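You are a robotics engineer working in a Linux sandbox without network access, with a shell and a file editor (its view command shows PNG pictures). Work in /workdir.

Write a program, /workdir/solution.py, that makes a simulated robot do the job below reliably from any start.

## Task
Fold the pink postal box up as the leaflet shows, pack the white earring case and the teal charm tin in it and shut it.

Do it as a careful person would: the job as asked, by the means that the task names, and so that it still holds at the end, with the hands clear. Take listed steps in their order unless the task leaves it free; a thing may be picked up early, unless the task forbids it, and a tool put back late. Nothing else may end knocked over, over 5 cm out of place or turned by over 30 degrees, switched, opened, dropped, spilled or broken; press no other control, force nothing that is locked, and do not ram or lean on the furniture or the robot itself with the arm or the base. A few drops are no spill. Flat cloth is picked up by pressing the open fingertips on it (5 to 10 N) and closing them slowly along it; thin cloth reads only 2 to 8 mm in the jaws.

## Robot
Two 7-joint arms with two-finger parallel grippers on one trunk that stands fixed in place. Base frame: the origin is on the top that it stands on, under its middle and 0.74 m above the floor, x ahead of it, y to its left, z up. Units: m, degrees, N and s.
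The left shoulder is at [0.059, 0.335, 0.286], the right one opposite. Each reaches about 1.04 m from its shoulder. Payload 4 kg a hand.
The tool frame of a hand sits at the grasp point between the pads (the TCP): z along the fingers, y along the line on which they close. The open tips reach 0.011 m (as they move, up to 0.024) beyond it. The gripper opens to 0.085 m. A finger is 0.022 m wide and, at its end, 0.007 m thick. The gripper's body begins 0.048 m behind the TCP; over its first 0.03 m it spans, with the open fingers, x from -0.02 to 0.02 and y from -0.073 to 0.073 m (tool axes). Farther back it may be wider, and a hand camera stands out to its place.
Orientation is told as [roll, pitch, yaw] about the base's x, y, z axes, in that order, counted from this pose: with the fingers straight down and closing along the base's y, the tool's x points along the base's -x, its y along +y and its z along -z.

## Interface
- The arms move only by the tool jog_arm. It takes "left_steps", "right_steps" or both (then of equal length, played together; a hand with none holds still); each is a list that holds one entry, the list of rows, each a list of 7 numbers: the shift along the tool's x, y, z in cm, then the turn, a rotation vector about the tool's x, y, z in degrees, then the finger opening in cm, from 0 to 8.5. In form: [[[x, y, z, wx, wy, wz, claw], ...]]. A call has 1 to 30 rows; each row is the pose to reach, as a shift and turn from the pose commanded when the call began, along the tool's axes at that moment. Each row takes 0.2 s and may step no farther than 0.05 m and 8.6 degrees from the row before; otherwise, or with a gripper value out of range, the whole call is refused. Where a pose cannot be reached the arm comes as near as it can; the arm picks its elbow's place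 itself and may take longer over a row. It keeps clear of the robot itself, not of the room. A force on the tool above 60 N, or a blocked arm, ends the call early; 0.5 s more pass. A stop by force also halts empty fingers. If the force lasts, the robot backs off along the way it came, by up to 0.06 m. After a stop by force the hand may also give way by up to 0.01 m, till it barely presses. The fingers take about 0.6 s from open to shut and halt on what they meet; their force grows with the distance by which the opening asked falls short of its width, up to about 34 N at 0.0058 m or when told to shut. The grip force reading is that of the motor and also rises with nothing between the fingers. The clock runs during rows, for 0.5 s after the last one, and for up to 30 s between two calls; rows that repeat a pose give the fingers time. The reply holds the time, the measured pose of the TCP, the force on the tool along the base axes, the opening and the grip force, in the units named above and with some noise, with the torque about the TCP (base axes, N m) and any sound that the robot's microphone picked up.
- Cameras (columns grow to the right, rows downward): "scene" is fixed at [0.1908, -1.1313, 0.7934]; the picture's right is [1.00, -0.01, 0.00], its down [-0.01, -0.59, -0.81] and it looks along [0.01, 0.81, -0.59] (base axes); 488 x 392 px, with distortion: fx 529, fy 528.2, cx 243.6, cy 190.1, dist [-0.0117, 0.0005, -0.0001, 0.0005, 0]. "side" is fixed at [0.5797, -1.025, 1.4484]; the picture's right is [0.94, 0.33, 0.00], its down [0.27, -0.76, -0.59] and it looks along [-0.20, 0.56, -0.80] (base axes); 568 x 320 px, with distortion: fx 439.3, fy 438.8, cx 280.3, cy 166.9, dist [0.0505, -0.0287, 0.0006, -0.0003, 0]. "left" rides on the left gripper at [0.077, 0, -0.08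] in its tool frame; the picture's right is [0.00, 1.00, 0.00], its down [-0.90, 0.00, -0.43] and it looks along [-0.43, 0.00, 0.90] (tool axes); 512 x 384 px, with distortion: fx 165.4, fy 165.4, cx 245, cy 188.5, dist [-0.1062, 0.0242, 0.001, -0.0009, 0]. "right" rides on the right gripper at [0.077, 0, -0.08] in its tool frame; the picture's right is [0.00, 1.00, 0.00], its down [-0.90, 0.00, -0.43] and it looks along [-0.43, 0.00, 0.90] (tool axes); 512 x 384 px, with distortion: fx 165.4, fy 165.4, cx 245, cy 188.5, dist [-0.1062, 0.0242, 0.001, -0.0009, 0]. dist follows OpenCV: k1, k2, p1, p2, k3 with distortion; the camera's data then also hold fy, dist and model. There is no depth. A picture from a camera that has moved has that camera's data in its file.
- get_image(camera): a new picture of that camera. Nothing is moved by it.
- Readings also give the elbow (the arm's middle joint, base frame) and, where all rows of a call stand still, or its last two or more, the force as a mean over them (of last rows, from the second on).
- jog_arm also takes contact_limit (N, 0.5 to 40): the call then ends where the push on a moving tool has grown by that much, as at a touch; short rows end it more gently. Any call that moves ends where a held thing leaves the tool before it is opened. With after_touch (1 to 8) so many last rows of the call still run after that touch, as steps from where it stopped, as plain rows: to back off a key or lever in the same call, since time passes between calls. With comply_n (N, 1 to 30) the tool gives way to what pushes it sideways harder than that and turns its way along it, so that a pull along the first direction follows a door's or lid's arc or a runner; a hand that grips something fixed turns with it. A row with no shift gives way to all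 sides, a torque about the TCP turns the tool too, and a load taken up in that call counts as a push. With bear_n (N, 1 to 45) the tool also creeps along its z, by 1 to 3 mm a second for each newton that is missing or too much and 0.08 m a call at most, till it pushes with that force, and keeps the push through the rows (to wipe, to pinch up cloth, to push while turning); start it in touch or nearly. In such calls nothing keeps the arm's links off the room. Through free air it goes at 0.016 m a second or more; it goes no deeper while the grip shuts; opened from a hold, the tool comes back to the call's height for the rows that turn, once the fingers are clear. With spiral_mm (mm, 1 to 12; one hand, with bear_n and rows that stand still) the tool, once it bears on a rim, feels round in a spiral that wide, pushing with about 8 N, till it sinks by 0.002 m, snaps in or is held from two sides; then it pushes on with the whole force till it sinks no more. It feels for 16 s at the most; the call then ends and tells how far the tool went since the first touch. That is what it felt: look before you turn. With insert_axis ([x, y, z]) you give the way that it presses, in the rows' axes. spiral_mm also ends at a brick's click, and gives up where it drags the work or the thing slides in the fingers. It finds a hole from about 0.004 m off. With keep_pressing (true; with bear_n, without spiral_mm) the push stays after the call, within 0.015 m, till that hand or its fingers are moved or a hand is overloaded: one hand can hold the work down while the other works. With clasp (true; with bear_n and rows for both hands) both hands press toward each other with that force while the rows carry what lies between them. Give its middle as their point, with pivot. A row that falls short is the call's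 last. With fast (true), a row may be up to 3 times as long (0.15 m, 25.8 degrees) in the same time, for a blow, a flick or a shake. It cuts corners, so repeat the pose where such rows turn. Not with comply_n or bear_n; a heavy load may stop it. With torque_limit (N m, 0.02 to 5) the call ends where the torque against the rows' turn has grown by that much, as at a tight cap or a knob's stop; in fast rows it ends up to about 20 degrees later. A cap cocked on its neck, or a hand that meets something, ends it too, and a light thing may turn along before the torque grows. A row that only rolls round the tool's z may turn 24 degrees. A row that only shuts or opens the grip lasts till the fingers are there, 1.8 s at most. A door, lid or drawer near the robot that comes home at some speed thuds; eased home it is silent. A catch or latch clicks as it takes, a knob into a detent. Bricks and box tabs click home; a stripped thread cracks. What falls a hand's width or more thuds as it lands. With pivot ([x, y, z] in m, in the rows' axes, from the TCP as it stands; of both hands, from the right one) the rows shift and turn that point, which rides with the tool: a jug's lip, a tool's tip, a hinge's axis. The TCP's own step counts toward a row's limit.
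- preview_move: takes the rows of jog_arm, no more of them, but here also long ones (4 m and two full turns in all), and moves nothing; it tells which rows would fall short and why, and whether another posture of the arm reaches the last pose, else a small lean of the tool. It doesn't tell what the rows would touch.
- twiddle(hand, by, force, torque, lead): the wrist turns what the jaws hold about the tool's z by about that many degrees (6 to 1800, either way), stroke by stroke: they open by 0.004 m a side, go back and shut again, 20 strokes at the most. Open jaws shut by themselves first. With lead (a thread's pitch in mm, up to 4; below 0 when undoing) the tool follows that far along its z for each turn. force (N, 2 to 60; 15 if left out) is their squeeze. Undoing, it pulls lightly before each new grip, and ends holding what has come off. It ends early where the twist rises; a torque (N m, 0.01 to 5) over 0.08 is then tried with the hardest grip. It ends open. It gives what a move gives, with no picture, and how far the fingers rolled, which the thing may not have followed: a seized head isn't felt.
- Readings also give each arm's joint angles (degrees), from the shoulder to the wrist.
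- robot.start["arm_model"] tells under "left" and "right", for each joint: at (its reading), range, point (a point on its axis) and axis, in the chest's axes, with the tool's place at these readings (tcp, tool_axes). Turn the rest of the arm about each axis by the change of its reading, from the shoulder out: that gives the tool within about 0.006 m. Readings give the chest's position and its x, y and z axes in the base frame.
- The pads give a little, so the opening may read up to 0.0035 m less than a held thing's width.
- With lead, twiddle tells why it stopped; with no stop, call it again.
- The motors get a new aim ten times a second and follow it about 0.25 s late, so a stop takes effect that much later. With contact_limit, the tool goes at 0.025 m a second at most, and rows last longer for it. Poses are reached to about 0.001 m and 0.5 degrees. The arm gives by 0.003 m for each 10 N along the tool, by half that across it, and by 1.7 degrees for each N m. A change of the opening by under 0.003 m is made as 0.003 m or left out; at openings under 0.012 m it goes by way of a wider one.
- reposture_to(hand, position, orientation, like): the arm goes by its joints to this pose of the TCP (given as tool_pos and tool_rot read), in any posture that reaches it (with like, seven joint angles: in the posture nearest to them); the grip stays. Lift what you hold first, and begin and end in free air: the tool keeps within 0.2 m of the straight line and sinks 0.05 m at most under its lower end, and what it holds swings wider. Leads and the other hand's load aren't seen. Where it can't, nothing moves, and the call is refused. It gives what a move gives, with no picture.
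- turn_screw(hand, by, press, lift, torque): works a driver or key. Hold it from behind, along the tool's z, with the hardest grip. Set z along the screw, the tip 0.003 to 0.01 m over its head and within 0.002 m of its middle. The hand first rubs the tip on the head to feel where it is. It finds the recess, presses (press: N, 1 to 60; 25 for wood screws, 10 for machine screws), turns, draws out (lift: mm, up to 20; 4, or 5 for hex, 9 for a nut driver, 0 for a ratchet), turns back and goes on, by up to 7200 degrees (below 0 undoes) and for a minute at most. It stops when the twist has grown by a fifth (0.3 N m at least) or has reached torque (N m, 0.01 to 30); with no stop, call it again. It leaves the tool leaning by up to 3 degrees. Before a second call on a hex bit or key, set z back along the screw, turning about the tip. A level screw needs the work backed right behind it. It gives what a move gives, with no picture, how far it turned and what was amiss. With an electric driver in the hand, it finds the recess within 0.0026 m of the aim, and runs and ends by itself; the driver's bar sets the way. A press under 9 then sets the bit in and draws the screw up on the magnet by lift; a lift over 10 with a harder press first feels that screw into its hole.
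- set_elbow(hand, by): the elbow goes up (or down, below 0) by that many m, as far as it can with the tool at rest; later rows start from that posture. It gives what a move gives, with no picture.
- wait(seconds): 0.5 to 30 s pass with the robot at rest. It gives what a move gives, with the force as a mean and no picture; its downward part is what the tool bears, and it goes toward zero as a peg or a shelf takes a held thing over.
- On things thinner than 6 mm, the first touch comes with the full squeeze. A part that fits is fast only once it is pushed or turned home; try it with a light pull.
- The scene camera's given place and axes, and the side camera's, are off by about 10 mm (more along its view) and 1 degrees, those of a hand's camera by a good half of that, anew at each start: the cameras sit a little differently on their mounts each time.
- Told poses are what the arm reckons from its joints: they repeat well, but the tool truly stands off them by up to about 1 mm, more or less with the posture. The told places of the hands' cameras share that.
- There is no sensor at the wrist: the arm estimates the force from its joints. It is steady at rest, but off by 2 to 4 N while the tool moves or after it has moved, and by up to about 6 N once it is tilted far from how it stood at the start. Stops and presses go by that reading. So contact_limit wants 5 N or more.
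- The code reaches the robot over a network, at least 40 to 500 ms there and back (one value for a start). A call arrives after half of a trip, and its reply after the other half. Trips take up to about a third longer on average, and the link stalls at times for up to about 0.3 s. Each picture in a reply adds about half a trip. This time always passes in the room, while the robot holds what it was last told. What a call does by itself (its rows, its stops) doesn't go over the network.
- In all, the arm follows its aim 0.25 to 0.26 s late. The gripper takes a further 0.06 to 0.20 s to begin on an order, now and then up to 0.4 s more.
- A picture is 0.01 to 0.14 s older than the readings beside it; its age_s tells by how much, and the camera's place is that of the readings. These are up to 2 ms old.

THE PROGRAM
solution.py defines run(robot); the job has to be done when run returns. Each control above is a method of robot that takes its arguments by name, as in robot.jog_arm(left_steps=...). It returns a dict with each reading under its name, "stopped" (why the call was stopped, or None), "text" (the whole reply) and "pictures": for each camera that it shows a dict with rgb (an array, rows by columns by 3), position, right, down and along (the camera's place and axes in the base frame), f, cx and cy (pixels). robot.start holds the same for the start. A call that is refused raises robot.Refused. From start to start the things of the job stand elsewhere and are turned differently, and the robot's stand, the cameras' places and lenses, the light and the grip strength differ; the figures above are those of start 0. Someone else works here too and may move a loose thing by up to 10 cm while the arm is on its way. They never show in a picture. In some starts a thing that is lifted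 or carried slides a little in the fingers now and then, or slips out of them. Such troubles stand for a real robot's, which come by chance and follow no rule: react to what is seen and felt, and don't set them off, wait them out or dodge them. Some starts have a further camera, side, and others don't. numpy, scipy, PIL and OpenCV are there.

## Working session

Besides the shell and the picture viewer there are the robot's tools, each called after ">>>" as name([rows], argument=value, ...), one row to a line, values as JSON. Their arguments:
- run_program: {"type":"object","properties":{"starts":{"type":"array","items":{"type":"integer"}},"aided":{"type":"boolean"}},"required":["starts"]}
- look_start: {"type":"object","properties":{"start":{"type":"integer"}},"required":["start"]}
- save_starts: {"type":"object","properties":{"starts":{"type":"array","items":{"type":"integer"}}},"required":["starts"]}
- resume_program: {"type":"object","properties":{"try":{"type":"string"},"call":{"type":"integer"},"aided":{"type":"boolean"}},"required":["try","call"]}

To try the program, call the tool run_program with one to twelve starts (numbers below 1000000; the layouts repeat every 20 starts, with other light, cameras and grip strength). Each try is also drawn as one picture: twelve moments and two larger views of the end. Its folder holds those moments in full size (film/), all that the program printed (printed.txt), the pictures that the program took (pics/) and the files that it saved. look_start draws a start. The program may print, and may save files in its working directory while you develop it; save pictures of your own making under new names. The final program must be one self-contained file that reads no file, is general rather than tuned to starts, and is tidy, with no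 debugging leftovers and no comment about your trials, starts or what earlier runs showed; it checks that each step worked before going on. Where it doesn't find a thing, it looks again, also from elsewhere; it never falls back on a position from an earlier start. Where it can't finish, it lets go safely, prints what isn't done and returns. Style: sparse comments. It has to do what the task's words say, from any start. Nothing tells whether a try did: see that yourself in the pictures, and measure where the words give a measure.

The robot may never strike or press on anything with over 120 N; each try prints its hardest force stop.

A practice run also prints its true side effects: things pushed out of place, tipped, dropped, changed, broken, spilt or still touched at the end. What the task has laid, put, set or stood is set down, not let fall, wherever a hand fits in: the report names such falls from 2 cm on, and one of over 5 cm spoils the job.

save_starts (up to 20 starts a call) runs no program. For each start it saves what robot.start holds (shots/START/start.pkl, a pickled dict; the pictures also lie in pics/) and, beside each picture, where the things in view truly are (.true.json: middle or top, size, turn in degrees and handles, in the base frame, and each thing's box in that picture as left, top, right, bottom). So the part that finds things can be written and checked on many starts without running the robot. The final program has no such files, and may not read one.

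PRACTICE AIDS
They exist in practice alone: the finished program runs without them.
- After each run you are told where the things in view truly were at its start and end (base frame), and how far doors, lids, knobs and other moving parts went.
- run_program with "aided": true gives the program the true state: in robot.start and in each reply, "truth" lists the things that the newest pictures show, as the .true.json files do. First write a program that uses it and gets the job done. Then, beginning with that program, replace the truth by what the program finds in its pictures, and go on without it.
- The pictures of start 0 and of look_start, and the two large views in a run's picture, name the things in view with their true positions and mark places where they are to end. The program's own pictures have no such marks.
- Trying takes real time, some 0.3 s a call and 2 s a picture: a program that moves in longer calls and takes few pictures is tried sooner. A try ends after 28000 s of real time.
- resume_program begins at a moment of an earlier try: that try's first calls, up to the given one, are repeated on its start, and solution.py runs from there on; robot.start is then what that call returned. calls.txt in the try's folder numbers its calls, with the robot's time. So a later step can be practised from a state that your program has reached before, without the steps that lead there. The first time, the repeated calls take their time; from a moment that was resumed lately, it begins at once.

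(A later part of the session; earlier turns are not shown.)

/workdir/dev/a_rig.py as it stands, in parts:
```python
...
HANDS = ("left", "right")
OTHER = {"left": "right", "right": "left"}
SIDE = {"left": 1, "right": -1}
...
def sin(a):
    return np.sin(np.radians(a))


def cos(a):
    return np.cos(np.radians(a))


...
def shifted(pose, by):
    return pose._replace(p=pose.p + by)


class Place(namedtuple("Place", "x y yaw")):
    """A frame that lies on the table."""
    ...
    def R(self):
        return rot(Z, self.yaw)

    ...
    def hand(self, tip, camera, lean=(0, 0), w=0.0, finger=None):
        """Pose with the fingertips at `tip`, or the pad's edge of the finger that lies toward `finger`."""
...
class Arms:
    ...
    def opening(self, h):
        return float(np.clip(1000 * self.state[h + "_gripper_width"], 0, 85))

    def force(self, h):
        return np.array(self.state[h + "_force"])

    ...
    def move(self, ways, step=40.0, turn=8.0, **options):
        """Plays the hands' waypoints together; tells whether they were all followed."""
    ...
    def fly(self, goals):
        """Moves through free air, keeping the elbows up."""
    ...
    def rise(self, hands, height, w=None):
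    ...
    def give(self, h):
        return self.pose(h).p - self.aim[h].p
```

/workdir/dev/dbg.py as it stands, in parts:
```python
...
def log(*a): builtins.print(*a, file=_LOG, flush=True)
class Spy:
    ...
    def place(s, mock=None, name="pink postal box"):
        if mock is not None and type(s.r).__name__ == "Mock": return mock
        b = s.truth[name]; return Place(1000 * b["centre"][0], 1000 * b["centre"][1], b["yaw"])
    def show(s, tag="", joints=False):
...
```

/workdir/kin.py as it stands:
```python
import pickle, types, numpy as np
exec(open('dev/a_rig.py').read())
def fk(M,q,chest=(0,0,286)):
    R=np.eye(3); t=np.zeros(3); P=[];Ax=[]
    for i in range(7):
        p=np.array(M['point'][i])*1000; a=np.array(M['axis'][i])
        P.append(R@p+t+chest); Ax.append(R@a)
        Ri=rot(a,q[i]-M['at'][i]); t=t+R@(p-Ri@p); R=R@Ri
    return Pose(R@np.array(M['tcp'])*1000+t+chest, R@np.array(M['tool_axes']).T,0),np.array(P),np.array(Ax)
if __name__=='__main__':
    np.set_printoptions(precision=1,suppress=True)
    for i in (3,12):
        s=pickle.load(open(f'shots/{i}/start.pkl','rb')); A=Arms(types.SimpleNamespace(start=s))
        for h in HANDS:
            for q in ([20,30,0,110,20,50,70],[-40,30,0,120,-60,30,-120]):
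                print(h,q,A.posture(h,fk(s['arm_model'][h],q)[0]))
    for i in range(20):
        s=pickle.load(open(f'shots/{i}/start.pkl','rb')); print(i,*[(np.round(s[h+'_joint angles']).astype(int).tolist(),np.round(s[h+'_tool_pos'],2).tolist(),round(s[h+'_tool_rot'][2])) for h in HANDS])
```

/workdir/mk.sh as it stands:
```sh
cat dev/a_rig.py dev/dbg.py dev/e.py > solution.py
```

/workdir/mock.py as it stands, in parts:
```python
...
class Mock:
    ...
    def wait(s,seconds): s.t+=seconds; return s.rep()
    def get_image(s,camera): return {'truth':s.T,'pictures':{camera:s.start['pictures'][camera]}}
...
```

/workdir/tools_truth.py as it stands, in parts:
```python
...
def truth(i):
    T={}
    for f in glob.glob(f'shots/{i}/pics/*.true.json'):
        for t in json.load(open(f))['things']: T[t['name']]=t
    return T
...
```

```bash
cd /workdir; cat runs/$(ls runs | tail -1)/log.txt
```

```text
#1 start t=22 [267.  11.   2.] 89.0 0  F [0.2, -0.6, -0.9] [-0.3, -0.4, -0.6] [ 34.  33.  -8. 124.  11.  24. -52.] [ 58.  34.  24. 124. -30.  27. -10.]
#4 table t=26 [267.  11.   2.] 89.0 0  F [-0.5, -1.3, 0.5] [0.4, -4.1, 13.8]
[ 0.7 -0.6  4. ] [0.5 0.1 0.3]
#5 squeeze t=27 [267.  11.   2.] 89.0 0  F [2.3, 8.1, 0.9] [0.8, -4.2, 13.2]
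[ 0.7 -1.4  3.4] [0.7 3.4 0.4]
#6 lift t=29 [267.  10.   2.] 89.0 0 rs=50 F [1.0, 8.2, 4.1] [0.2, -5.0, 14.4]
[ 0.4 -1.9  3.3] [0.3 3.3 0.3]
#7 rel t=30 [267.  10.   2.] 89.0 0 rs=20 F [-0.2, -0.2, 0.2] [0.2, -4.9, 14.2]
#8 85 t=32 [267.  10.   2.] 89.0 0 rs=83 F [-1.7, 4.7, 1.1] [0.3, -5.0, 14.1]
[ 0.5 -1.9  3.2] [-0.2  0.8  0.7]
#9 138 t=34 [267.  11.   2.] 89.0 0 rs=134 F [-1.0, 0.3, 3.7] [0.4, -4.8, 14.2]
[ 0.5 -1.8  3.2] [ 0.2 -0.2  1.3]
#11 back t=41 [267.  11.   2.] 89.0 0 rs=78 F [-0.7, -0.7, 0.7] [0.4, -4.7, 13.6] [ 27.  28. -16. 130.   5.  19. -45.] [ 55.  33.  -1. 135. -50.   6.  -7.]
#15 table t=45 [267.  11.   2.] 89.0 0 rs=69 F [-1.5, 3.7, 11.5] [1.2, -0.2, 1.8]
[-0.1  0.9  4.2] [ 0.  -0.5  0.2]
#16 squeeze t=46 [267.  11.   2.] 89.0 0 rs=69 F [-1.4, 3.9, 11.4] [1.8, -8.1, 1.5]
[-0.1  1.   4.1] [ 0.3 -4.  -0. ]
#17 lift t=48 [267.  12.   2.] 89.0 0 ls=7 rs=69 F [-1.3, 4.8, 12.0] [-1.3, -0.1, -0.7]
[-0.2  1.2  4.2] [ 0.1  0.1 -0.2]
#18 rel t=50 [267.  11.   2.] 89.0 0 ls=7 rs=69 F [-1.3, 4.6, 11.9] [-0.5, 0.6, -0.6]
#19 85 t=52 [267.  11.   2.] 89.0 0 ls=7 rs=69 F [-1.3, 4.7, 11.7] [-1.6, -0.9, -0.8]
[-0.2  1.2  4.1] [0.2 0.2 0.1]
#20 138 t=54 [267.  11.   2.] 89.0 0 ls=7 rs=69 F [-1.3, 4.6, 11.7] [-0.7, 0.3, 0.2]
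[-0.2  1.2  4.1] [-0.  -0.8 -0.6]
#22 back t=61 [268.  11.   2.] 89.0 0 ls=7 rs=69 F [-1.3, 4.3, 11.5] [0.2, -0.2, 0.9] [ 43.  33. -12. 138.   4.   2. -56.] [ 58.  28.  21. 130. -39.  24.  -5.]
#26 ear0 t=66 [267.  10.   2.] 89.0 0 ls=7 rs=69 F [-0.5, -1.7, -0.4] [-1.1, -0.7, 8.5]
#27 ear90 t=68 [269.   9.   2.] 88.0 0 ls=7 rfe=96 rs=87 F [0.0, 0.8, -1.2] [-0.5, -1.2, 9.6]
[-0.1 -0.3  3.3] [ 0.4 -0.5  0.7]
#28 ear150 t=69 [268.  10.   2.] 88.0 0 ls=7 rfe=146 rs=73 F [0.3, 0.5, -0.4] [-0.8, -1.1, 9.4]
[-0.2 -0.2  3.3] [ 0.7 -0.3  0.6]
#30 back t=76 [268.  10.   2.] 88.0 0 ls=7 rfe=84 rs=72 F [-0.1, -1.3, 0.7] [-0.8, -0.9, 9.6] [ 21.  36. -17. 121.   5.  19. -38.] [ 50.  33.  -7. 138. -58.   2.   1.]
#34 ear0 t=82 [268.  10.   2.] 88.0 0 ls=7 rfe=84 rs=68 F [-2.8, 1.8, 10.6] [-0.6, -0.6, -0.1]
#35 ear90 t=84 [268.  10.   2.] 88.0 0 ls=7 rfe=84 rs=68 F [-2.7, 1.8, 10.6] [-0.3, -0.6, -1.0]
[ 0.4 -0.3  3.6] [ 1.3  0.5 -0.2]
#36 ear150 t=86 [268.  10.   2.] 88.0 0 ls=7 rfe=84 rs=68 F [-2.7, 1.9, 10.6] [-0.4, 0.1, -0.2]
[ 0.4 -0.3  3.6] [1.6 0.3 0.6]
#38 back t=93 [268.  10.   2.] 88.0 0 ls=7 rfe=84 rs=68 F [-2.7, 1.7, 10.4] [-0.4, -0.2, 0.6] [ 42.  33. -12. 141.   3.  -1. -53.] [ 50.  35.  19. 121. -47.  26.   6.]
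#40 end t=94 [268.  10.   2.] 88.0 0 ls=7 rfe=84 rs=68 F [-1.1, -1.2, -0.2] [-0.3, -0.2, 0.1]
```

```bash
cd /workdir && cat > dev/e.py <<'EOF'

def edge_way(B, hinge, out, length, camera, steps, w=32):
    """steps: panel angle, how far the pad reaches under the edge, squeeze, lean"""
    way = []
    for angle, under, squeeze, lean in steps:
        along, outer = out * cos(angle) + Z * sin(angle), out * sin(angle) - Z * cos(angle)
        pad = out * sin(lean) + Z * cos(lean) if angle < 90 - lean else along
        tip = hinge + along * (length - squeeze) + outer * 1.5 - pad * under
        tip[2] = max(tip[2], 4.5 * sin(lean) - 1.3)
        way.append(B.hand(tip, camera, out[:2] * lean, w, out))
    return way

def run(robot):
    S = Spy(robot); A = Arms(S); S.get_image(camera="left"); B = S.place(Place(275, 0, 90)); S.show("start", 1)
    def two(B, z): return {h: B.hand([SIDE[h] * 100, -30, z], -90) for h in HANDS}
    A.fly(two(B, 10)); A.move(two(B, -1), step=4); G = Place(330, -2, 90); A.move(two(G, -1), step=12); A.rise(HANDS, 20); S.show("drag"); B = S.place(Place(320, 0, 90))
    def hold(h, x, y, z, lean=12, camera=-90): return B.hand([SIDE[h] * x, y, z], camera, (SIDE[h] * lean, 0))
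    for h in HANDS:
        o = OTHER[h]; k = SIDE[h]; hinge = np.array([k * 81.5, -15, 1.5])
        def W(*steps): return edge_way(B, hinge, k * X, 51, -90, steps, 40)
        A.fly({o: hold(o, 35, 40, 75), h: shifted(W((0, 0, -8, 6))[0], Z * 75)})
        A.fly({o: hold(o, 35, 40, 10), h: shifted(W((0, 0, -8, 6))[0], Z * 8)})
        A.move({o: hold(o, 35, 40, -1), h: W((0, 0, -8, 6))}, step=4); S.show("table"); log(A.give(o), A.give(h))
        A.move({h: W((0, 0, 4, 6), (14, 0, 4, 6))}, step=3); S.show("lift1"); log(A.give(h))
        A.move({h: W((12, 0, -5, 6), (0, 0, -5, 6))}, step=6); S.show("rel1")
        A.move({h: W((7, 7, 4, 6), *[(a, 6, 4, 6 + a / 6) for a in range(16, 57, 8)])}, step=8); S.show("lift2"); log(A.give(h))
        A.move({h: W((45, 6, -6, 15), (20, 6, -6, 15), (18, 12, -4, 15))}); S.show("rel2")
        A.move({h: W(*[(a, 12, 0, 15 + a / 25) for a in range(28, 139, 10)])}); S.show("138"); log(A.give(h))
        A.wait(5)
        A.move({h: W(*[(a, 6, 0, 20) for a in (125, 110, 95, 82)])}); S.show("back", 1)
        A.rise(HANDS, 75); B = S.place(B); S.show("up")
    for h in HANDS:
        o = OTHER[h]; k = SIDE[h]
        sg = 80; u = np.array([k * cos(sg), 0, sin(sg)]); n = np.array([-k * sin(sg), 0, cos(sg)]); c = np.array([k * 81.5, -63.3, 1.5])
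        def ear(a, up=14, r=36, off=0):
            e = -Y * cos(a) + n * sin(a); m = -Y * sin(a) - n * cos(a)
            p = c + u * up + e * r + m * (1.5 + off + 11 * abs(sin(a)) + 13 * abs(cos(a)))
            return B.hand(p, -90, (k * 10, 0), 0)
        A.fly({o: hold(o, 35, 50, 75), h: ear(0, 75, off=12)})
        A.fly({o: hold(o, 35, 50, 10), h: ear(0, off=12)})
        A.move({o: hold(o, 35, 50, -1)}, step=4)
        A.move({h: [ear(a) for a in range(0, 151, 15)]}); S.show("ear150")
        A.wait(5)
        A.move({h: [ear(a) for a in range(135, 74, -15)]})
        A.rise(HANDS, 75); B = S.place(B); S.show("up", 1)
    h, o = "right", "left"; hinge = np.array([-10, -66.5, 1.5])
    def W(*steps): return edge_way(B, hinge, -Y, 105.5, 0, steps, 40)
    A.fly({o: hold(o, 35, 42, 75, 20, -180), h: shifted(W((0, 0, -10, 6))[0], Z * 75)}); S.get_image(camera="right")
    A.fly({o: hold(o, 35, 42, 12, 20, -180), h: shifted(W((0, 0, -10, 6))[0], Z * 8)})
    A.move({o: hold(o, 35, 42, 2, 20, -180), h: W((0, 0, -10, 6))}, step=4); S.show("table", 1); log(A.give(o), A.give(h))
    A.move({h: W((0, 0, 4, 6))}, step=3); S.show("squeeze"); log(A.give(h))
    A.move({h: W((9, 0, 4, 6))}, step=3); S.show("lift1"); log(A.give(h))
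    A.move({h: W((8, 0, -6, 6), (0, 0, -8, 40))}, step=6); S.show("rel1")
    A.move({h: W((4, 7, 0, 40), (10, 10, 0, 40), *[(a, 16, 0, 40) for a in range(20, 51, 10)])}); S.show("50"); log(A.give(h))
    A.move({h: W(*[(a, 20, 0, 40) for a in range(60, 111, 10)])}); S.show("110", 1); log(A.give(h))
    A.wait(2)
    A.move({h: W(*[(a, 15, 0, 40) for a in range(100, 59, -10)], (58, 0, -15, 40))}); S.show("rel", 1)
EOF
sh mk.sh; python3 mock.py 12
```

```text
#1 start t=0 [213.  51.   2.] 87.0 0  F [0.0, 0.0, 0.0] [0.0, 0.0, 0.0] [ -12.   13.   28.   87.   -6.   81. -139.] [ 50.  24.   1.  77.  -1.  80. 132.]
   #2 jog_arm 2.7s None ['wall=-120']
#13 rel2 t=19 [213.  51.   2.] 87.0 0  F [0, 0, 0] [0, 0, 0]
   #14 jog_arm 3.1s None ['hands=19']
[ 0. -0.  0.]
   #16 jog_arm 1.5s None ['hands=20']
#24 rel2 t=42 [213.  51.   2.] 87.0 0  F [0, 0, 0] [0, 0, 0]
   #25 jog_arm 3.1s None ['hands=19']
[ 0. -0. -0.]
   #27 jog_arm 1.5s None ['hands=20']
#35 up t=68 [213.  51.   2.] 87.0 0  F [0, 0, 0] [0, 0, 0] [ 10.  35. -32. 110.  17.  35. -49.] [ 66.  23.  25. 130. -43.  27.  -5.]
   #36 jog_arm 1.5s None ['hands=20']
#42 up t=83 [213.  51.   2.] 87.0 0  F [0, 0, 0] [0, 0, 0] [ 22.  26. -32. 128.  17.  21. -66.] [ 53.  33.  30. 112. -39.  41.   2.]
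   #43 jog_arm 2.1s None ['hands=22']
[-0. -0.  0.]
   #53 jog_arm 1.9s None ['hands=19']
t 103.60000000000046
```

>>> resume_program(try="017_start12", call=15, aided=true)

```text
start 12: the program ran to its end; ended at 123 s after 53 calls; force stops 0; side effects: pb box is still touched; picture: runs/019_start12/film.png
truly, at the start (base frame, m): pink postal box middle [0.213, 0.051, 0.002], turned 87.0 degrees; white earring case middle [0.225, 0.277, 0.017], turned 68.0 degrees; pink postal box inside top [0.211, 0.051, 0.003], turned 87.0 degrees; teal charm tin middle [0.306, 0.243, 0.017], turned 68.0 degrees; pink postal box inner wall middle [0.362, 0.044, 0.002], turned to -0.0 degrees (shut 90.0, open 0.0); pink postal box wall top middle [0.334, 0.046, 0.002], turned to -0.0 degrees (shut 90.0, open 0.0); pink postal box front wall middle [0.305, 0.047, 0.002], turned to -0.0 degrees (shut 90.0, open 0.0); pink postal box left front ear middle [0.3, -0.06, 0.002], turned to -0.0 degrees (shut 90.0, open 0.0); pink postal box right front ear middle [0.31, 0.154, 0.002], turned to -0.0 degrees (shut 90.0, open 0.0); pink postal box left side middle [0.208, -0.056, 0.002], turned to -0.0 degrees (shut 90.0, open 0.0); pink postal box right side middle [0.218, 0.158, 0.002], turned to -0.0 degrees (shut 90.0, open 0.0); order board middle [0.267, 0.26, 0.006], turned 68.0 degrees; pink postal box back wall middle [0.121, 0.055, 0.002], turned to -0.0 degrees (shut 90.0, open 0.0); pink postal box left back ear middle [0.116, -0.052, 0.002], turned to 0.0 degrees (shut 90.0, open 0.0); pink postal box right back ear middle [0.126, 0.162, 0.002], turned to 0.0 degrees (shut 90.0, open 0.0)
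truly, at the end (base frame, m): pink postal box middle [0.318, 0.0, 0.002], turned 88.0 degrees; white earring case middle [0.225, 0.277, 0.017], turned 68.0 degrees; pink postal box inside top [0.316, 0.0, 0.003], turned 88.0 degrees; teal charm tin middle [0.306, 0.243, 0.017], turned 68.0 degrees; pink postal box right side middle [0.32, 0.09, 0.026], turned to 70.5 degrees (shut 90.0, open 0.0); pink postal box right back ear middle [0.229, 0.093, 0.025], turned to 0.0 degrees (shut 90.0, open 0.0); pink postal box back wall middle [0.225, 0.003, 0.002], turned to 0.1 degrees (shut 90.0, open 0.0); pink postal box right front ear middle [0.386, 0.061, 0.035], turned to 84.0 degrees (shut 90.0, open 0.0); pink postal box inner wall middle [0.467, -0.004, 0.006], turned to -0.9 degrees (shut 90.0, open 0.0); pink postal box left front ear middle [0.382, -0.064, 0.035], turned to 83.8 degrees (shut 90.0, open 0.0); pink postal box wall top middle [0.439, -0.003, 0.002], turned to 9.0 degrees (shut 90.0, open 0.0); pink postal box front wall middle [0.41, -0.003, 0.002], turned to -0.1 degrees (shut 90.0, open 0.0); pink postal box left side middle [0.315, -0.09, 0.026], turned to 70.5 degrees (shut 90.0, open 0.0); pink postal box left back ear middle [0.223, -0.087, 0.026], turned to 0.2 degrees (shut 90.0, open 0.0); pink postal box lid middle [0.138, 0.006, 0.002], turned to -0.1 degrees (shut 90.0, open 0.0); pink postal box right lid wing middle [0.138, 0.102, 0.002], turned to 0.0 degrees (shut 90.0, open 0.0)
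truly, parts that move: pink postal box inner wall turns from 90 (shut) to 0 (open) degrees: -0 at the start, -0.9 to 3.5 on the way, -0.9 at the end; pink postal box wall top turns from 90 (shut) to 0 (open) degrees: -0 at the start, -0 to 9 on the way, 9 at the end; pink postal box front wall turns from 90 (shut) to 0 (open) degrees: -0 at the start, -0.1 to 5.7 on the way, -0.1 at the end; pink postal box left front ear turns from 90 (shut) to 0 (open) degrees: -0 at the start, -0 to 144.8 on the way, 83.8 at the end; pink postal box right front ear turns from 90 (shut) to 0 (open) degrees: -0 at the start, -0 to 145.2 on the way, 84 at the end; pink postal box left side turns from 90 (shut) to 0 (open) degrees: -0 at the start, -0 to 131.2 on the way, 70.5 at the end; pink postal box right side turns from 90 (shut) to 0 (open) degrees: -0 at the start, -0 to 132.2 on the way, 70.5 at the end; pink postal box back wall turns from 90 (shut) to 0 (open) degrees: -0 at the start, -0 to 0.1 on the way, 0.1 at the end
```

```bash
cd /workdir; cat runs/$(ls runs | tail -1)/log.txt
```

```text
#1 start t=22 [267.  11.   2.] 89.0 0  F [0.2, -0.6, -0.9] [-0.3, -0.4, -0.6] [ 34.  33.  -8. 124.  11.  24. -52.] [ 58.  34.  24. 124. -30.  27. -10.]
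#5 drag t=27 [317.   1.   2.] 89.0 0  F [-1.1, 0.7, 0.2] [-0.5, -0.1, -0.8]
#8 table t=30 [317.   1.   2.] 89.0 0  F [1.6, -1.0, 2.0] [-1.7, -0.7, 8.1]
[-0.9 -0.8  3.4] [ 0.8 -0.8  0.6]
#9 lift1 t=33 [317.   0.   2.] 89.0 0 rs=12 F [1.1, 5.6, -1.3] [-1.8, -2.2, 9.0]
[ 0.4  1.8 -0.7]
#10 rel1 t=34 [317.   0.   2.] 89.0 0  F [0.4, -1.1, 1.7] [-1.7, -3.0, 9.4]
#11 lift2 t=37 [316.  -3.   2.] 88.0 0 rs=44 F [0.5, 9.9, 4.8] [-2.2, -6.0, 10.9]
[1.2 4.4 1.9]
#12 rel2 t=38 [317.  -2.   2.] 88.0 0 rs=17 F [0.3, -0.9, 0.4] [-2.4, -4.3, 10.1]
#13 138 t=41 [317.  -2.   2.] 88.0 0 rs=132 F [0.2, 0.6, 2.4] [-2.1, -3.9, 10.0]
[ 0.7 -0.1  1.9]
#15 back t=48 [317.  -2.   2.] 88.0 0 rs=79 F [1.0, 0.0, -0.2] [-2.1, -3.7, 9.9] [  1.  33. -35. 130.   4.  12. -32.] [ 42.  34.  -5. 132. -51.   7.   3.]
#16 up t=49 [317.  -3.   2.] 88.0 0 rs=76 F [-0.4, -0.7, -0.9] [-0.3, -0.2, -0.5]
#19 table t=52 [317.  -3.   2.] 88.0 0 rs=76 F [-2.8, -0.5, 10.6] [0.3, 0.4, 0.5]
[-0.2 -1.3  3.8] [ 0.   0.4 -0. ]
#20 lift1 t=54 [317.  -2.   2.] 88.0 0 rs=76 F [-2.1, 1.1, 10.8] [-0.8, 0.5, -0.2]
[ 0.2  0.8 -0.1]
#21 rel1 t=56 [317.  -2.   2.] 88.0 0 rs=76 F [-2.1, 1.1, 10.8] [-0.3, 0.3, -0.3]
#22 lift2 t=58 [318.   1.   2.] 89.0 0 ls=44 rs=76 F [-1.7, 3.7, 11.8] [2.2, -12.0, 5.7]
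[ 1.1 -4.6  1.1]
#23 rel2 t=59 [318.   0.   2.] 89.0 0 ls=17 rs=76 F [-1.6, 2.8, 11.6] [0.5, -0.5, -0.5]
#24 138 t=62 [318.   0.   2.] 89.0 0 ls=131 rs=76 F [-1.5, 2.7, 11.4] [-0.5, -1.6, 2.6]
[0.  0.4 0.8]
#26 back t=69 [318.   0.   2.] 89.0 0 ls=79 rs=76 F [-1.4, 2.4, 11.4] [-0.5, -0.6, 0.5] [ 34.  36. -16. 130.  10.   6. -54.] [ 21.  28.  -9. 132. -55.  16.  22.]
#27 up t=70 [318.   1.   2.] 89.0 0 ls=76 rs=76 F [0.0, -1.6, -1.8] [-0.1, 0.1, 0.2]
#31 ear150 t=78 [319.   0.   2.] 88.0 0 ls=76 rfe=145 rs=73 F [-1.0, -1.6, -1.0] [-1.6, -1.8, 10.6]
#34 up t=87 [319.   0.   2.] 88.0 0 ls=76 rfe=84 rs=70 F [-0.1, -1.1, -0.2] [-0.7, -0.1, 0.1] [ 16.  33. -23. 110.   7.  34. -39.] [ 57.  22.  12. 130. -34.  23. -16.]
#38 ear150 t=93 [320.   1.   2.] 89.0 0 lfe=145 ls=72 rfe=84 rs=70 F [-1.6, 1.0, 11.1] [-0.2, 1.2, 0.0]
#41 up t=102 [320.   1.   2.] 89.0 0 lfe=84 ls=70 rfe=84 rs=70 F [0.4, -0.1, 0.1] [-0.6, -0.1, 0.1] [ 26.  24. -25. 129.   5.  20. -51.] [ 45.  30.  17. 112. -30.  36.  -8.]
   #43 set_elbow 3.5s None ['left hand out of reach, approached as far as the arm can: row 1']
#46 table t=110 [320.   1.   2.] 89.0 0 lfe=84 ls=70 rfe=84 rs=70 F [-1.4, 0.6, 9.9] [-1.5, -0.3, 1.1] [ 17.  40. -30. 137. -29.  -6.  82.] [35. 51. -0. 82. -4. 52. 57.]
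[0.2 0.3 3.9] [0.1 0.4 0.7]
#47 squeeze t=111 [320.   1.   2.] 89.0 0 lfe=84 ls=70 rfe=84 rs=70 F [-1.6, 0.5, 9.5] [5.5, -1.8, 1.2]
[4.2 0.  1.7]
#48 lift1 t=113 [320.   1.   2.] 89.0 0 fw=6 iw=4 lfe=84 ls=70 rfe=84 rs=70 wt=4 F [-2.1, 0.6, 9.7] [3.6, -1.6, -0.9]
[ 3.  -0.3  1.4]
#49 rel1 t=115 [320.   1.   2.] 89.0 0 lfe=84 ls=70 rfe=84 rs=70 F [-2.1, 0.5, 10.1] [0.1, 1.2, 1.2]
#50 50 t=117 [317.   0.   2.] 88.0 0 lfe=84 ls=70 rfe=84 rs=70 wt=9 F [-5.2, -0.4, 12.2] [0.2, 0.3, 0.8]
[0.3 0.5 1.3]
#51 110 t=119 [317.   0.   2.] 88.0 0 lfe=84 ls=70 rfe=84 rs=70 wt=9 F [-4.9, -0.5, 12.1] [1.5, 1.6, 1.1] [ 17.  40. -30. 137. -29.  -6.  82.] [ 25.  54. -14.  73. -12.  86.  56.]
[-0.2 -0.2  0.9]
#53 rel t=123 [318.   0.   2.] 88.0 0 lfe=84 ls=70 rfe=84 rs=70 wt=9 F [-4.6, -0.6, 11.3] [0.2, 0.6, -0.2] [ 17.  40. -30. 137. -29.  -6.  82.] [ 24.  63. -13.  47. -10. 104.  57.]
```

```bash
cd /workdir && cp dev/e.py dev/e19.py && cat > dev/e.py <<'EOF'

def run(robot):
    S = Spy(robot); A = Arms(S); S.get_image(camera="left"); B = S.place(Place(317, 0, 90)); h, o = "right", "left"
    A.fly({o: B.hand([35, 40, 10], -90, (12, 0))}); A.move({o: B.hand([35, 40, -3], -90, (12, 0))}, step=4)
    for cam, lean, w in ((-90, 4, 70), (-90, 7, 40), (-90, 14, 30), (0, 0, 0), (0, -4, 0), (0, 4, 0)):
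        def P(x, z):
            p = B.hand([-132.5 + x, -15, z], cam, (-lean, 0), w, -X if w else None)
            return p if w else shifted(p, -11 * p.R[:, 0])
        A.rise([h], 15); A.fly({h: P(-7, 15)}); A.fly({h: P(-7, 4)}); f0 = A.force(h)
        A.move({h: P(-7, -4)}, step=3); g = A.give(h)[2]; f = A.force(h)[2] - f0[2]; z0 = -4 + g
        log("cfg", cam, lean, w, "give %.1f F %.1f z0 %.1f width %.1f" % (g, f, z0, A.opening(h)))
        for dz in (-1, 0, 0.7, 1.4):
            A.move({h: [P(-5, z0 + dz), P(-5, z0 + dz), P(5, z0 + dz)]}, step=6); f1 = B.R.T @ (A.force(h) - f0); g1 = B.R.T @ A.give(h)
            A.move({h: P(5.5, z0 + max(dz, 0) + 8)}, step=3); f2 = B.R.T @ (A.force(h) - f0)
            log("  dz", dz, "angle", S.truth["left side"]["now"], f1, g1, f2, B.R.T @ A.give(h), "%.1f" % A.opening(h))
            A.move({h: P(-5, z0 + 6)})
EOF
sh mk.sh; python3 mock.py 12;  sed -n 19,21p runs/019_start12/calls.txt
```

```text
   #2 jog_arm 2.7s None ['wall=-116']
   #3 jog_arm 1.3s None ['arms=13']
   #4 jog_arm 1.5s None ['arms=12']
   #5 jog_arm 0.9s None ['arms=12']
   #6 jog_arm 2.7s None ['hands=2 arms=-19']
   #7 jog_arm 1.3s None ['hands=21']
cfg -90 4 70 give 0.0 F 0.0 z0 -4.0 width 70.0
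   #10 jog_arm 1.5s None ['table=25']
   #11 jog_arm 1.5s None ['hands=25']
  dz -1 angle -0.0 [0. 0. 0.] [-0.  0. -0.] [0. 0. 0.] [-0.  0. -0.] 70.0
   #14 jog_arm 1.3s None ['hands=25']
  dz 0 angle -0.0 [0. 0. 0.] [-0.  0. -0.] [0. 0. 0.] [-0.  0. -0.] 70.0
   #17 jog_arm 1.3s None ['hands=25']
  dz 0.7 angle -0.0 [0. 0. 0.] [-0.  0. -0.] [0. 0. 0.] [-0.  0. -0.] 70.0
   #20 jog_arm 1.3s None ['hands=25']
cfg -90 7 40 give 0.0 F 0.0 z0 -4.0 width 40.0
   #26 jog_arm 1.5s None ['table=24']
  dz 1.4 angle -0.0 [0. 0. 0.] [-0.   0.1 -0. ] [0. 0. 0.] [-0.  0. -0.] 40.0
   #41 jog_arm 1.3s None ['table=25']
cfg -90 14 30 give -0.0 F 0.0 z0 -4.0 width 30.0
   #42 jog_arm 1.5s None ['table=24']
  dz -1 angle -0.0 [0. 0. 0.] [-0.   0.1 -0. ] [0. 0. 0.] [-0.  0. -0.] 30.0
   #45 jog_arm 1.7s None ['table=25']
cfg 0 -4 0 give 0.0 F 0.0 z0 -4.0 width 0.0
   #74 jog_arm 1.5s None ['hands=22']
   #75 jog_arm 1.5s None ['hands=21']
  dz -1 angle -0.0 [0. 0. 0.] [0. 0. 0.] [0. 0. 0.] [-0.  0. -0.] 0.0
   #77 jog_arm 1.7s None ['hands=21']
   #78 jog_arm 1.3s None ['hands=21']
  dz 0 angle -0.0 [0. 0. 0.] [0. 0. 0.] [0. 0. 0.] [-0.  0. -0.] 0.0
   #80 jog_arm 1.5s None ['hands=21']
   #81 jog_arm 1.3s None ['hands=21']
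  dz 0.7 angle -0.0 [0. 0. 0.] [0. 0. 0.] [0. 0. 0.] [-0.  0. -0.] 0.0
   #83 jog_arm 1.5s None ['hands=21']
   #84 jog_arm 1.3s None ['hands=21']
  dz 1.4 angle -0.0 [0. 0. 0.] [0. 0. 0.] [0. 0. 0.] [-0.  0. -0.] 0.0
   #89 jog_arm 1.3s None ['table=24']
cfg 0 4 0 give 0.0 F 0.0 z0 -4.0 width 0.0
   #90 jog_arm 1.5s None ['table=23']
  dz -1 angle -0.0 [0. 0. 0.] [ 0.  0. -0.] [0. 0. 0.] [-0.  0. -0.] 0.0
t 125.00000000000072
19 26.2 s jog_arm
20 26.9 s jog_arm
21 28.2 s jog_arm
```

>>> resume_program(try="019_start12", call=20, aided=true)

```text
start 12: the program ran to its end; ended at 133 s after 99 calls; force stops 0; side effects: pb box is still touched; picture: runs/020_start12/film.png
truly, at the start (base frame, m): pink postal box middle [0.213, 0.051, 0.002], turned 87.0 degrees; white earring case middle [0.225, 0.277, 0.017], turned 68.0 degrees; pink postal box inside top [0.211, 0.051, 0.003], turned 87.0 degrees; teal charm tin middle [0.306, 0.243, 0.017], turned 68.0 degrees; pink postal box inner wall middle [0.362, 0.044, 0.002], turned to -0.0 degrees (shut 90.0, open 0.0); pink postal box wall top middle [0.334, 0.046, 0.002], turned to -0.0 degrees (shut 90.0, open 0.0); pink postal box front wall middle [0.305, 0.047, 0.002], turned to -0.0 degrees (shut 90.0, open 0.0); pink postal box left front ear middle [0.3, -0.06, 0.002], turned to -0.0 degrees (shut 90.0, open 0.0); pink postal box right front ear middle [0.31, 0.154, 0.002], turned to -0.0 degrees (shut 90.0, open 0.0); pink postal box left side middle [0.208, -0.056, 0.002], turned to -0.0 degrees (shut 90.0, open 0.0); pink postal box right side middle [0.218, 0.158, 0.002], turned to -0.0 degrees (shut 90.0, open 0.0); order board middle [0.267, 0.26, 0.006], turned 68.0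 degrees; pink postal box back wall middle [0.121, 0.055, 0.002], turned to -0.0 degrees (shut 90.0, open 0.0); pink postal box left back ear middle [0.116, -0.052, 0.002], turned to 0.0 degrees (shut 90.0, open 0.0); pink postal box right back ear middle [0.126, 0.162, 0.002], turned to 0.0 degrees (shut 90.0, open 0.0)
truly, at the end (base frame, m): pink postal box middle [0.318, 0.002, 0.002], turned 90.0 degrees; white earring case middle [0.225, 0.277, 0.017], turned 68.0 degrees; pink postal box inside top [0.316, 0.002, 0.003], turned 90.0 degrees; teal charm tin middle [0.306, 0.243, 0.017], turned 68.0 degrees; pink postal box left side middle [0.317, -0.105, 0.002], turned to 0.2 degrees (shut 90.0, open 0.0); pink postal box back wall middle [0.226, 0.003, 0.002], turned to 0.1 degrees (shut 90.0, open 0.0); pink postal box right side middle [0.319, 0.109, 0.002], turned to 0.1 degrees (shut 90.0, open 0.0); pink postal box right back ear middle [0.227, 0.11, 0.002], turned to 0.1 degrees (shut 90.0, open 0.0); pink postal box left front ear middle [0.41, -0.106, 0.002], turned to 0.4 degrees (shut 90.0, open 0.0); pink postal box left back ear middle [0.225, -0.104, 0.002], turned to 0.5 degrees (shut 90.0, open 0.0); pink postal box front wall middle [0.41, 0.001, 0.002], turned to 0.0 degrees (shut 90.0, open 0.0); pink postal box lid middle [0.139, 0.003, 0.002], turned to -0.1 degrees (shut 90.0, open 0.0); pink postal box right front ear middle [0.411, 0.108, 0.002], turned to 0.3 degrees (shut 90.0, open 0.0); pink postal box right lid wing middle [0.136, 0.099, 0.002], turned to 0.0 degrees (shut 90.0, open 0.0); pink postal box wall top middle [0.439, 0.001, 0.002], turned to -0.0 degrees (shut 90.0, open 0.0); pink postal box inner wall middle [0.468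, 0.001, 0.002], turned to -0.0 degrees (shut 90.0, open 0.0)
truly, parts that move: pink postal box inner wall turns from 90 (shut) to 0 (open) degrees: -0 at the start, -0 to -0 on the way, -0 at the end; pink postal box wall top turns from 90 (shut) to 0 (open) degrees: -0 at the start, -0 to -0 on the way, -0 at the end; pink postal box front wall turns from 90 (shut) to 0 (open) degrees: -0 at the start, -0 to 0.1 on the way, 0 at the end; pink postal box left front ear turns from 90 (shut) to 0 (open) degrees: -0 at the start, -0 to 0.4 on the way, 0.4 at the end; pink postal box right front ear turns from 90 (shut) to 0 (open) degrees: -0 at the start, -0 to 0.3 on the way, 0.3 at the end; pink postal box left side turns from 90 (shut) to 0 (open) degrees: -0 at the start, -0 to 8.6 on the way, 0.2 at the end; pink postal box right side turns from 90 (shut) to 0 (open) degrees: -0 at the start, -0 to 0.1 on the way, 0.1 at the end; pink postal box back wall turns from 90 (shut) to 0 (open) degrees: -0 at the start, -0 to 0.1 on the way, 0.1 at the end
```

```bash
cd /workdir; cat runs/$(ls runs | tail -1)/log.txt
```

```text
cfg -90 4 70 give 2.4 F 6.9 z0 -1.6 width 71.6
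  dz -1 angle 6.1 [-6.6  1.3  6.7] [-3.3 -0.3  1.5] [-6.7 -0.3 -1.8] [-3.9 -0.5 -1.6] 71.6
  dz 0 angle 6.1 [-5.7  0.5  3.6] [-3.5 -0.2  0.8] [-6.3 -1.3 -1.7] [-3.6 -0.2 -2. ] 71.3
  dz 0.7 angle 7.4 [-6.2  1.2  2.4] [-3.3 -0.1  0. ] [-6.4 -0.7 -1. ] [-3.4 -0.2 -1.4] 71.6
  dz 1.4 angle 8.1 [-8.1 -0.4  0.3] [-3.4 -0.3 -0.2] [-7.9 -1.7 -1.7] [-3.4 -0.5 -1.4] 71.6
cfg -90 7 40 give 3.4 F 9.8 z0 -0.6 width 41.2
  dz -1 angle 7.8 [-8. -0.  6.] [-3.1  0.   1.5] [-6.2 -0.3 -1.5] [-3.   0.2 -0.7] 41.5
  dz 0 angle 7.2 [-5.9 -0.2  4.2] [-3.1 -0.4  0.5] [-5.9 -0.9 -1.5] [-3.3 -0.6 -1.3] 41.5
  dz 0.7 angle 7.9 [-6.6 -0.4  1.2] [-3.1  0.  -0.1] [-6.4 -0.3 -1.5] [-2.8 -0.1 -1.2] 41.5
  dz 1.4 angle 8.6 [-6.   0.5  1.3] [-3.1  0.3 -0.5] [-5.4  0.4 -1.8] [-3.  -0.2 -1. ] 41.2
cfg -90 14 30 give 3.9 F 11.2 z0 -0.1 width 31.3
  dz -1 angle 7.6 [-6.   2.   5.5] [-2.8 -0.4  1.6] [-3.8 -0.9 -2.2] [-2.3 -0.5 -0.7] 31.6
  dz 0 angle 8.1 [-4.5  0.4  1.8] [-2.8 -0.5  0.8] [-3.5 -0.2 -1.6] [-2.5 -0.4 -0.1] 31.3
  dz 0.7 angle 0.0 [-4.4  0.9  5. ] [-1.5  0.   1.8] [ 1.2  0.1 -0.2] [-0.2 -0.4  0.6] 30.4
  dz 1.4 angle 0.0 [-2.6  0.2  4.4] [-1.5 -0.2  1.3] [1.4 1.  0. ] [-0.3 -0.5  0.7] 30.4
cfg 0 0 0 give 3.2 F 10.8 z0 -0.8 width 0.0
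  dz -1 angle 7.5 [-8.6 -0.6  5.6] [-4.2 -0.6  1.3] [-7.9 -1.7 -2.7] [-3.9 -0.7 -0.9] 0.0
  dz 0 angle 7.5 [-7.2 -1.   3.8] [-3.9 -0.5  0.3] [-6.8 -1.1 -1.2] [-3.7 -0.6 -1.3] 0.0
  dz 0.7 angle 8.1 [-7.4 -0.   1.3] [-3.8  0.  -0.2] [-6.  -1.5 -2.3] [-3.6 -0.4 -1.4] 0.0
  dz 1.4 angle 7.7 [-6.8 -1.4  0.8] [-3.5 -0.4 -0.6] [-5.4 -0.8 -3. ] [-3.4 -0.4 -1.8] 0.0
cfg 0 -4 0 give 3.4 F 7.4 z0 -0.6 width 0.0
  dz -1 angle 7.5 [-9.  -1.5  3.4] [-3.8 -0.4  1.2] [-6.8 -1.9 -2.2] [-3.7 -0.2 -1.3] 0.0
  dz 0 angle 7.2 [-8.3 -1.3 -0.4] [-3.5 -0.5  0.3] [-7.1 -2.6 -1.8] [-3.6 -0.4 -1.5] 0.0
  dz 0.7 angle 8.2 [-7.6 -1.5 -0.1] [-3.6  0.   0.4] [-6.9 -1.3 -1.8] [-3.4  0.1 -0.7] 0.0
  dz 1.4 angle 7.1 [-6.5 -0.3  0.2] [-3.5  0.3  0.6] [-5.1 -0.7 -2.5] [-3.5  0.7 -1.2] 0.0
cfg 0 4 0 give 5.0 F 14.4 z0 1.0 width 0.0
  dz -1 angle 7.7 [-7.8 -1.   4. ] [-3.5  0.1  1.1] [-7.9 -3.5 -1.9] [-3.3  0.4 -1.2] 0.0
  dz 0 angle 7.4 [-7.6 -1.4  1.1] [-3.3  0.2  0.1] [-7.2 -2.1 -0.9] [-3.   0.1 -1.3] 0.0
  dz 0.7 angle 7.8 [-8.4 -1.5  1. ] [-3.3 -0.5  0.1] [-7.6 -2.8 -1. ] [-2.8 -0.5 -1.3] 0.0
  dz 1.4 angle 7.7 [-7.4  0.2  1.4] [-3.3  0.2 -0.4] [-8.1 -2.1 -0.9] [-2.7  0.  -1.6] 0.0
```

```bash
cd /workdir
python3 - <<'EOF'
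s=open('dev/e19.py').read()
head=s[:s.index('def run')].replace("tip[2] = max(tip[2], 4.5 * sin(lean) - 1.3)","tip[2] = max(tip[2], floor)").replace("steps, w=32","steps, w=32, floor=-1.5")
open('dev/head.py','w').write(head)
EOF
cat dev/head.py > dev/e.py; cat >> dev/e.py <<'EOF'
def run(robot):
    S = Spy(robot); A = Arms(S); S.get_image(camera="left"); B = S.place(Place(320, 0, 90)); S.show("start", 1)
    def hold(h, x, y, z, lean=12, camera=-90): return B.hand([SIDE[h] * x, y, z], camera, (SIDE[h] * lean, 0))
    h, o = "right", "left"
    A.fly({h: B.hand([-10, -150, 90], 180, (0, -6), 40)})
    A.fly({o: hold(o, 25, 42, 75, 8, -180)}); A.fly({o: hold(o, 25, 42, 10, 8, -180)}); A.move({o: hold(o, 25, 42, -2, 8, -180)}, step=4)
    A.move({o: hold(o, 25, 42 + 118, -2, 8, -180)}, step=10); S.show("drag"); A.rise([o], 12); B = S.place(Place(220, 0, 90)); A.fly({o: hold(o, 25, 42, 10, 8, -180)})
    def W(*steps): return edge_way(B, np.array([-10, -66.5, 1.5]), -Y, 105.5, 180, steps, 40)
    def V(*steps): return edge_way(B, np.array([-10, -119, 1.5]), -Y, 53, 180, steps, 40)
    A.fly({h: shifted(W((0, 0, -8, 6))[0], Z * 8)}); S.get_image(camera="right")
    A.move({o: hold(o, 25, 42, -4, 8, -180), h: W((0, 2, -8, 6))}, step=4); S.show("table", 1); log(A.give(o), A.give(h))
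    A.move({h: V((0, 2, 6, 6))}, step=5); S.show("squeeze"); log(A.give(h))
    for a, q in ((10, 7), (20, 10), (35, 10), (50, 9), (65, 8)):
        A.move({h: V((a, 1, q, 6))}, step=4); S.show("lift%d" % a); log(A.give(h))
    A.move({h: V((55, 1, -6, 12), (20, 1, -8, 30), (10, 5, -6, 40))}); S.show("rel1")
    A.move({h: W((12, 20, 0, 40), *[(a, 20, 0, 40) for a in range(20, 51, 10)])}); S.show("50"); log(A.give(h))
    A.move({h: W(*[(a, 22, 0, 40) for a in range(60, 111, 10)])}); S.show("110", 1); log(A.give(h))
    A.wait(2)
    A.move({h: W(*[(a, 15, 0, 40) for a in range(100, 69, -10)], (66, 0, -15, 40))}); S.show("rel", 1)
    def roll(phi, lean, wall=90):
        top = np.array([-10, -66.5 - 51.1 * cos(wall), 1.5 + 51.1 * sin(wall)]); a = min(0.8 * phi, 90)
        tip = top + 6.8 * np.array([0, sin(a), cos(a)]) + 32 * np.array([0, sin(phi), cos(phi)]) + 2.5 * np.array([0, -cos(phi), sin(phi)])
        w = max((tip[1] + 68) / cos(lean), 30 if phi < 90 else 0)
        return B.hand(tip, 180, (0, -lean), w, Y)
    A.move({h: [shifted(roll(-35, 50, 45), -20 * B.R[:, 1] + 25 * Z), roll(-35, 50, 45)]}); S.show("behind")
    A.move({h: [roll(-15, 50, 60), roll(5, 50, 75), roll(25, 48, 90)]}, step=10); S.show("25"); log(A.give(h))
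    for phi, lean in ((45, 44), (60, 40), (75, 37), (90, 34), (105, 30), (120, 24), (135, 17), (150, 9), (168, 0)):
        A.move({h: roll(phi, lean)}, step=6); S.show("roll%d" % phi); log(A.give(h), A.opening(h))
    A.move({h: [B.hand([-10, -63.1, 20], 180, w=0)] * 4}); S.show("shut"); log(A.give(h), A.opening(h))
    A.move({h: [B.hand([-10, -63.1, 20], 180, w=30)] * 3}); A.rise(HANDS, 80); S.show("end", 1); S.get_image(camera="right")
EOF
sh mk.sh; python3 mock.py 12
```

```text
#1 start t=0 [213.  51.   2.] 87.0 0  F [0.0, 0.0, 0.0] [0.0, 0.0, 0.0] [ -12.   13.   28.   87.   -6.   81. -139.] [ 50.  24.   1.  77.  -1.  80. 132.]
   #2 jog_arm 2.7s None ['wall=-160']
   #3 jog_arm 2.5s None ['wall=-160']
   #5 jog_arm 2.7s None ['wall=-128']
#9 drag t=17 [213.  51.   2.] 87.0 0  F [0, 0, 0] [0, 0, 0]
   #14 jog_arm 1.5s None ['table=24']
[0. 0. 0.] [ 0. -0.  0.]
   #15 jog_arm 1.3s None ['table=24']
[ 0. -0.  0.]
   #16 jog_arm 1.3s None ['table=24']
[ 0. -0. -0.]
   #17 jog_arm 1.3s None ['table=24']
[ 0. -0. -0.]
   #18 jog_arm 1.3s None ['table=24']
[ 0. -0. -0.]
   #19 jog_arm 1.3s None ['table=24']
[ 0. -0. -0.]
   #20 jog_arm 1.3s None ['table=24']
[ 0. -0. -0.]
   #21 jog_arm 1.9s None ['table=24']
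#21 rel1 t=32 [213.  51.   2.] 87.0 0  F [0, 0, 0] [0, 0, 0]
   #22 jog_arm 1.7s None ['table=24']
[0. 0. 0.]
   #23 jog_arm 1.9s None ['hands=13 table=24']
[0. 0. 0.]
   #25 jog_arm 1.7s None ['table=24']
#25 rel t=39 [213.  51.   2.] 87.0 0  F [0, 0, 0] [0, 0, 0] [ 60.  34.  -7. 137.  18.   2.   7.] [  31.   49.   -5.   77.  -18.   88. -120.]
   #26 jog_arm 1.3s None ['table=24']
#26 behind t=40 [213.  51.   2.] 87.0 0  F [0, 0, 0] [0, 0, 0]
   #27 jog_arm 2.5s None ['table=24']
[0. 0. 0.]
   #28 jog_arm 1.3s None ['hands=23 table=24']
[0. 0. 0.] 36.63997146853795
   #29 jog_arm 1.1s None ['hands=20 table=24']
[0. 0. 0.] 43.09958518845416
   #30 jog_arm 1.1s None ['hands=20 table=24']
[0. 0. 0.] 47.14485031099913
   #31 jog_arm 1.1s None ['hands=20 table=24']
[0. 0. 0.] 48.20913506685915
   #32 jog_arm 1.1s None ['hands=16 table=24']
t 56.800000000000146
```

>>> resume_program(try="019_start12", call=56, aided=true)

```text
start 12: the program ran to its end; ended at 153 s after 39 calls; force stops 0; side effects: none; picture: runs/021_start12/film.png
truly, at the start (base frame, m): pink postal box middle [0.213, 0.051, 0.002], turned 87.0 degrees; white earring case middle [0.225, 0.277, 0.017], turned 68.0 degrees; pink postal box inside top [0.211, 0.051, 0.003], turned 87.0 degrees; teal charm tin middle [0.306, 0.243, 0.017], turned 68.0 degrees; pink postal box inner wall middle [0.362, 0.044, 0.002], turned to -0.0 degrees (shut 90.0, open 0.0); pink postal box wall top middle [0.334, 0.046, 0.002], turned to -0.0 degrees (shut 90.0, open 0.0); pink postal box front wall middle [0.305, 0.047, 0.002], turned to -0.0 degrees (shut 90.0, open 0.0); pink postal box left front ear middle [0.3, -0.06, 0.002], turned to -0.0 degrees (shut 90.0, open 0.0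); pink postal box right front ear middle [0.31, 0.154, 0.002], turned to -0.0 degrees (shut 90.0, open 0.0); pink postal box left side middle [0.208, -0.056, 0.002], turned to -0.0 degrees (shut 90.0, open 0.0); pink postal box right side middle [0.218, 0.158, 0.002], turned to -0.0 degrees (shut 90.0, open 0.0); order board middle [0.267, 0.26, 0.006], turned 68.0 degrees; pink postal box back wall middle [0.121, 0.055, 0.002], turned to -0.0 degrees (shut 90.0, open 0.0); pink postal box left back ear middle [0.116, -0.052, 0.002], turned to 0.0 degrees (shut 90.0, open 0.0); pink postal box right back ear middle [0.126, 0.162, 0.002], turned to 0.0 degrees (shut 90.0, open 0.0)
truly, at the end (base frame, m): pink postal box middle [0.224, 0.004, 0.002], turned 94.0 degrees; white earring case middle [0.225, 0.277, 0.017], turned 68.0 degrees; pink postal box inside top [0.223, 0.003, 0.003], turned 94.0 degrees; teal charm tin middle [0.306, 0.243, 0.017], turned 68.0 degrees; pink postal box left front ear middle [0.296, -0.054, 0.035], turned to 82.8 degrees (shut 90.0, open 0.0); pink postal box right front ear middle [0.287, 0.071, 0.035], turned to 83.0 degrees (shut 90.0, open 0.0); pink postal box front wall middle [0.316, 0.01, 0.002], turned to 0.1 degrees (shut 90.0, open 0.0); pink postal box right side middle [0.218, 0.093, 0.026], turned to 70.4 degrees (shut 90.0, open 0.0); pink postal box right back ear middle [0.126, 0.087, 0.026], turned to 0.0 degrees (shut 90.0, open 0.0); pink postal box back wall middle [0.132, -0.003, 0.002], turned to 0.0 degrees (shut 90.0, open 0.0); pink postal box wall top middle [0.345, 0.012, 0.002], turned to -0.1 degrees (shut 90.0, open 0.0); pink postal box left side middle [0.231, -0.086, 0.026], turned to 70.5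 degrees (shut 90.0, open 0.0); pink postal box inner wall middle [0.374, 0.014, 0.002], turned to -0.1 degrees (shut 90.0, open 0.0); pink postal box left back ear middle [0.139, -0.093, 0.026], turned to 0.1 degrees (shut 90.0, open 0.0); pink postal box lid middle [0.046, -0.009, 0.002], turned to -0.0 degrees (shut 90.0, open 0.0); pink postal box right lid wing middle [0.036, 0.086, 0.002], turned to 0.1 degrees (shut 90.0, open 0.0)
truly, parts that move: pink postal box inner wall turns from 90 (shut) to 0 (open) degrees: -0 at the start, -0.1 to -0 on the way, -0.1 at the end; pink postal box wall top turns from 90 (shut) to 0 (open) degrees: -0 at the start, -0.1 to -0 on the way, -0.1 at the end; pink postal box front wall turns from 90 (shut) to 0 (open) degrees: -0 at the start, -0 to 0.1 on the way, 0.1 at the end; pink postal box left front ear turns from 90 (shut) to 0 (open) degrees: -0 at the start, -0 to 144.8 on the way, 82.8 at the end; pink postal box right front ear turns from 90 (shut) to 0 (open) degrees: -0 at the start, -0 to 145.2 on the way, 83 at the end; pink postal box left side turns from 90 (shut) to 0 (open) degrees: -0 at the start, -0 to 131.2 on the way, 70.5 at the end; pink postal box right side turns from 90 (shut) to 0 (open) degrees: -0 at the start, -0 to 132.2 on the way, 70.4 at the end; pink postal box back wall turns from 90 (shut) to 0 (open) degrees: -0 at the start, -0 to 0.2 on the way, 0 at the end
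```

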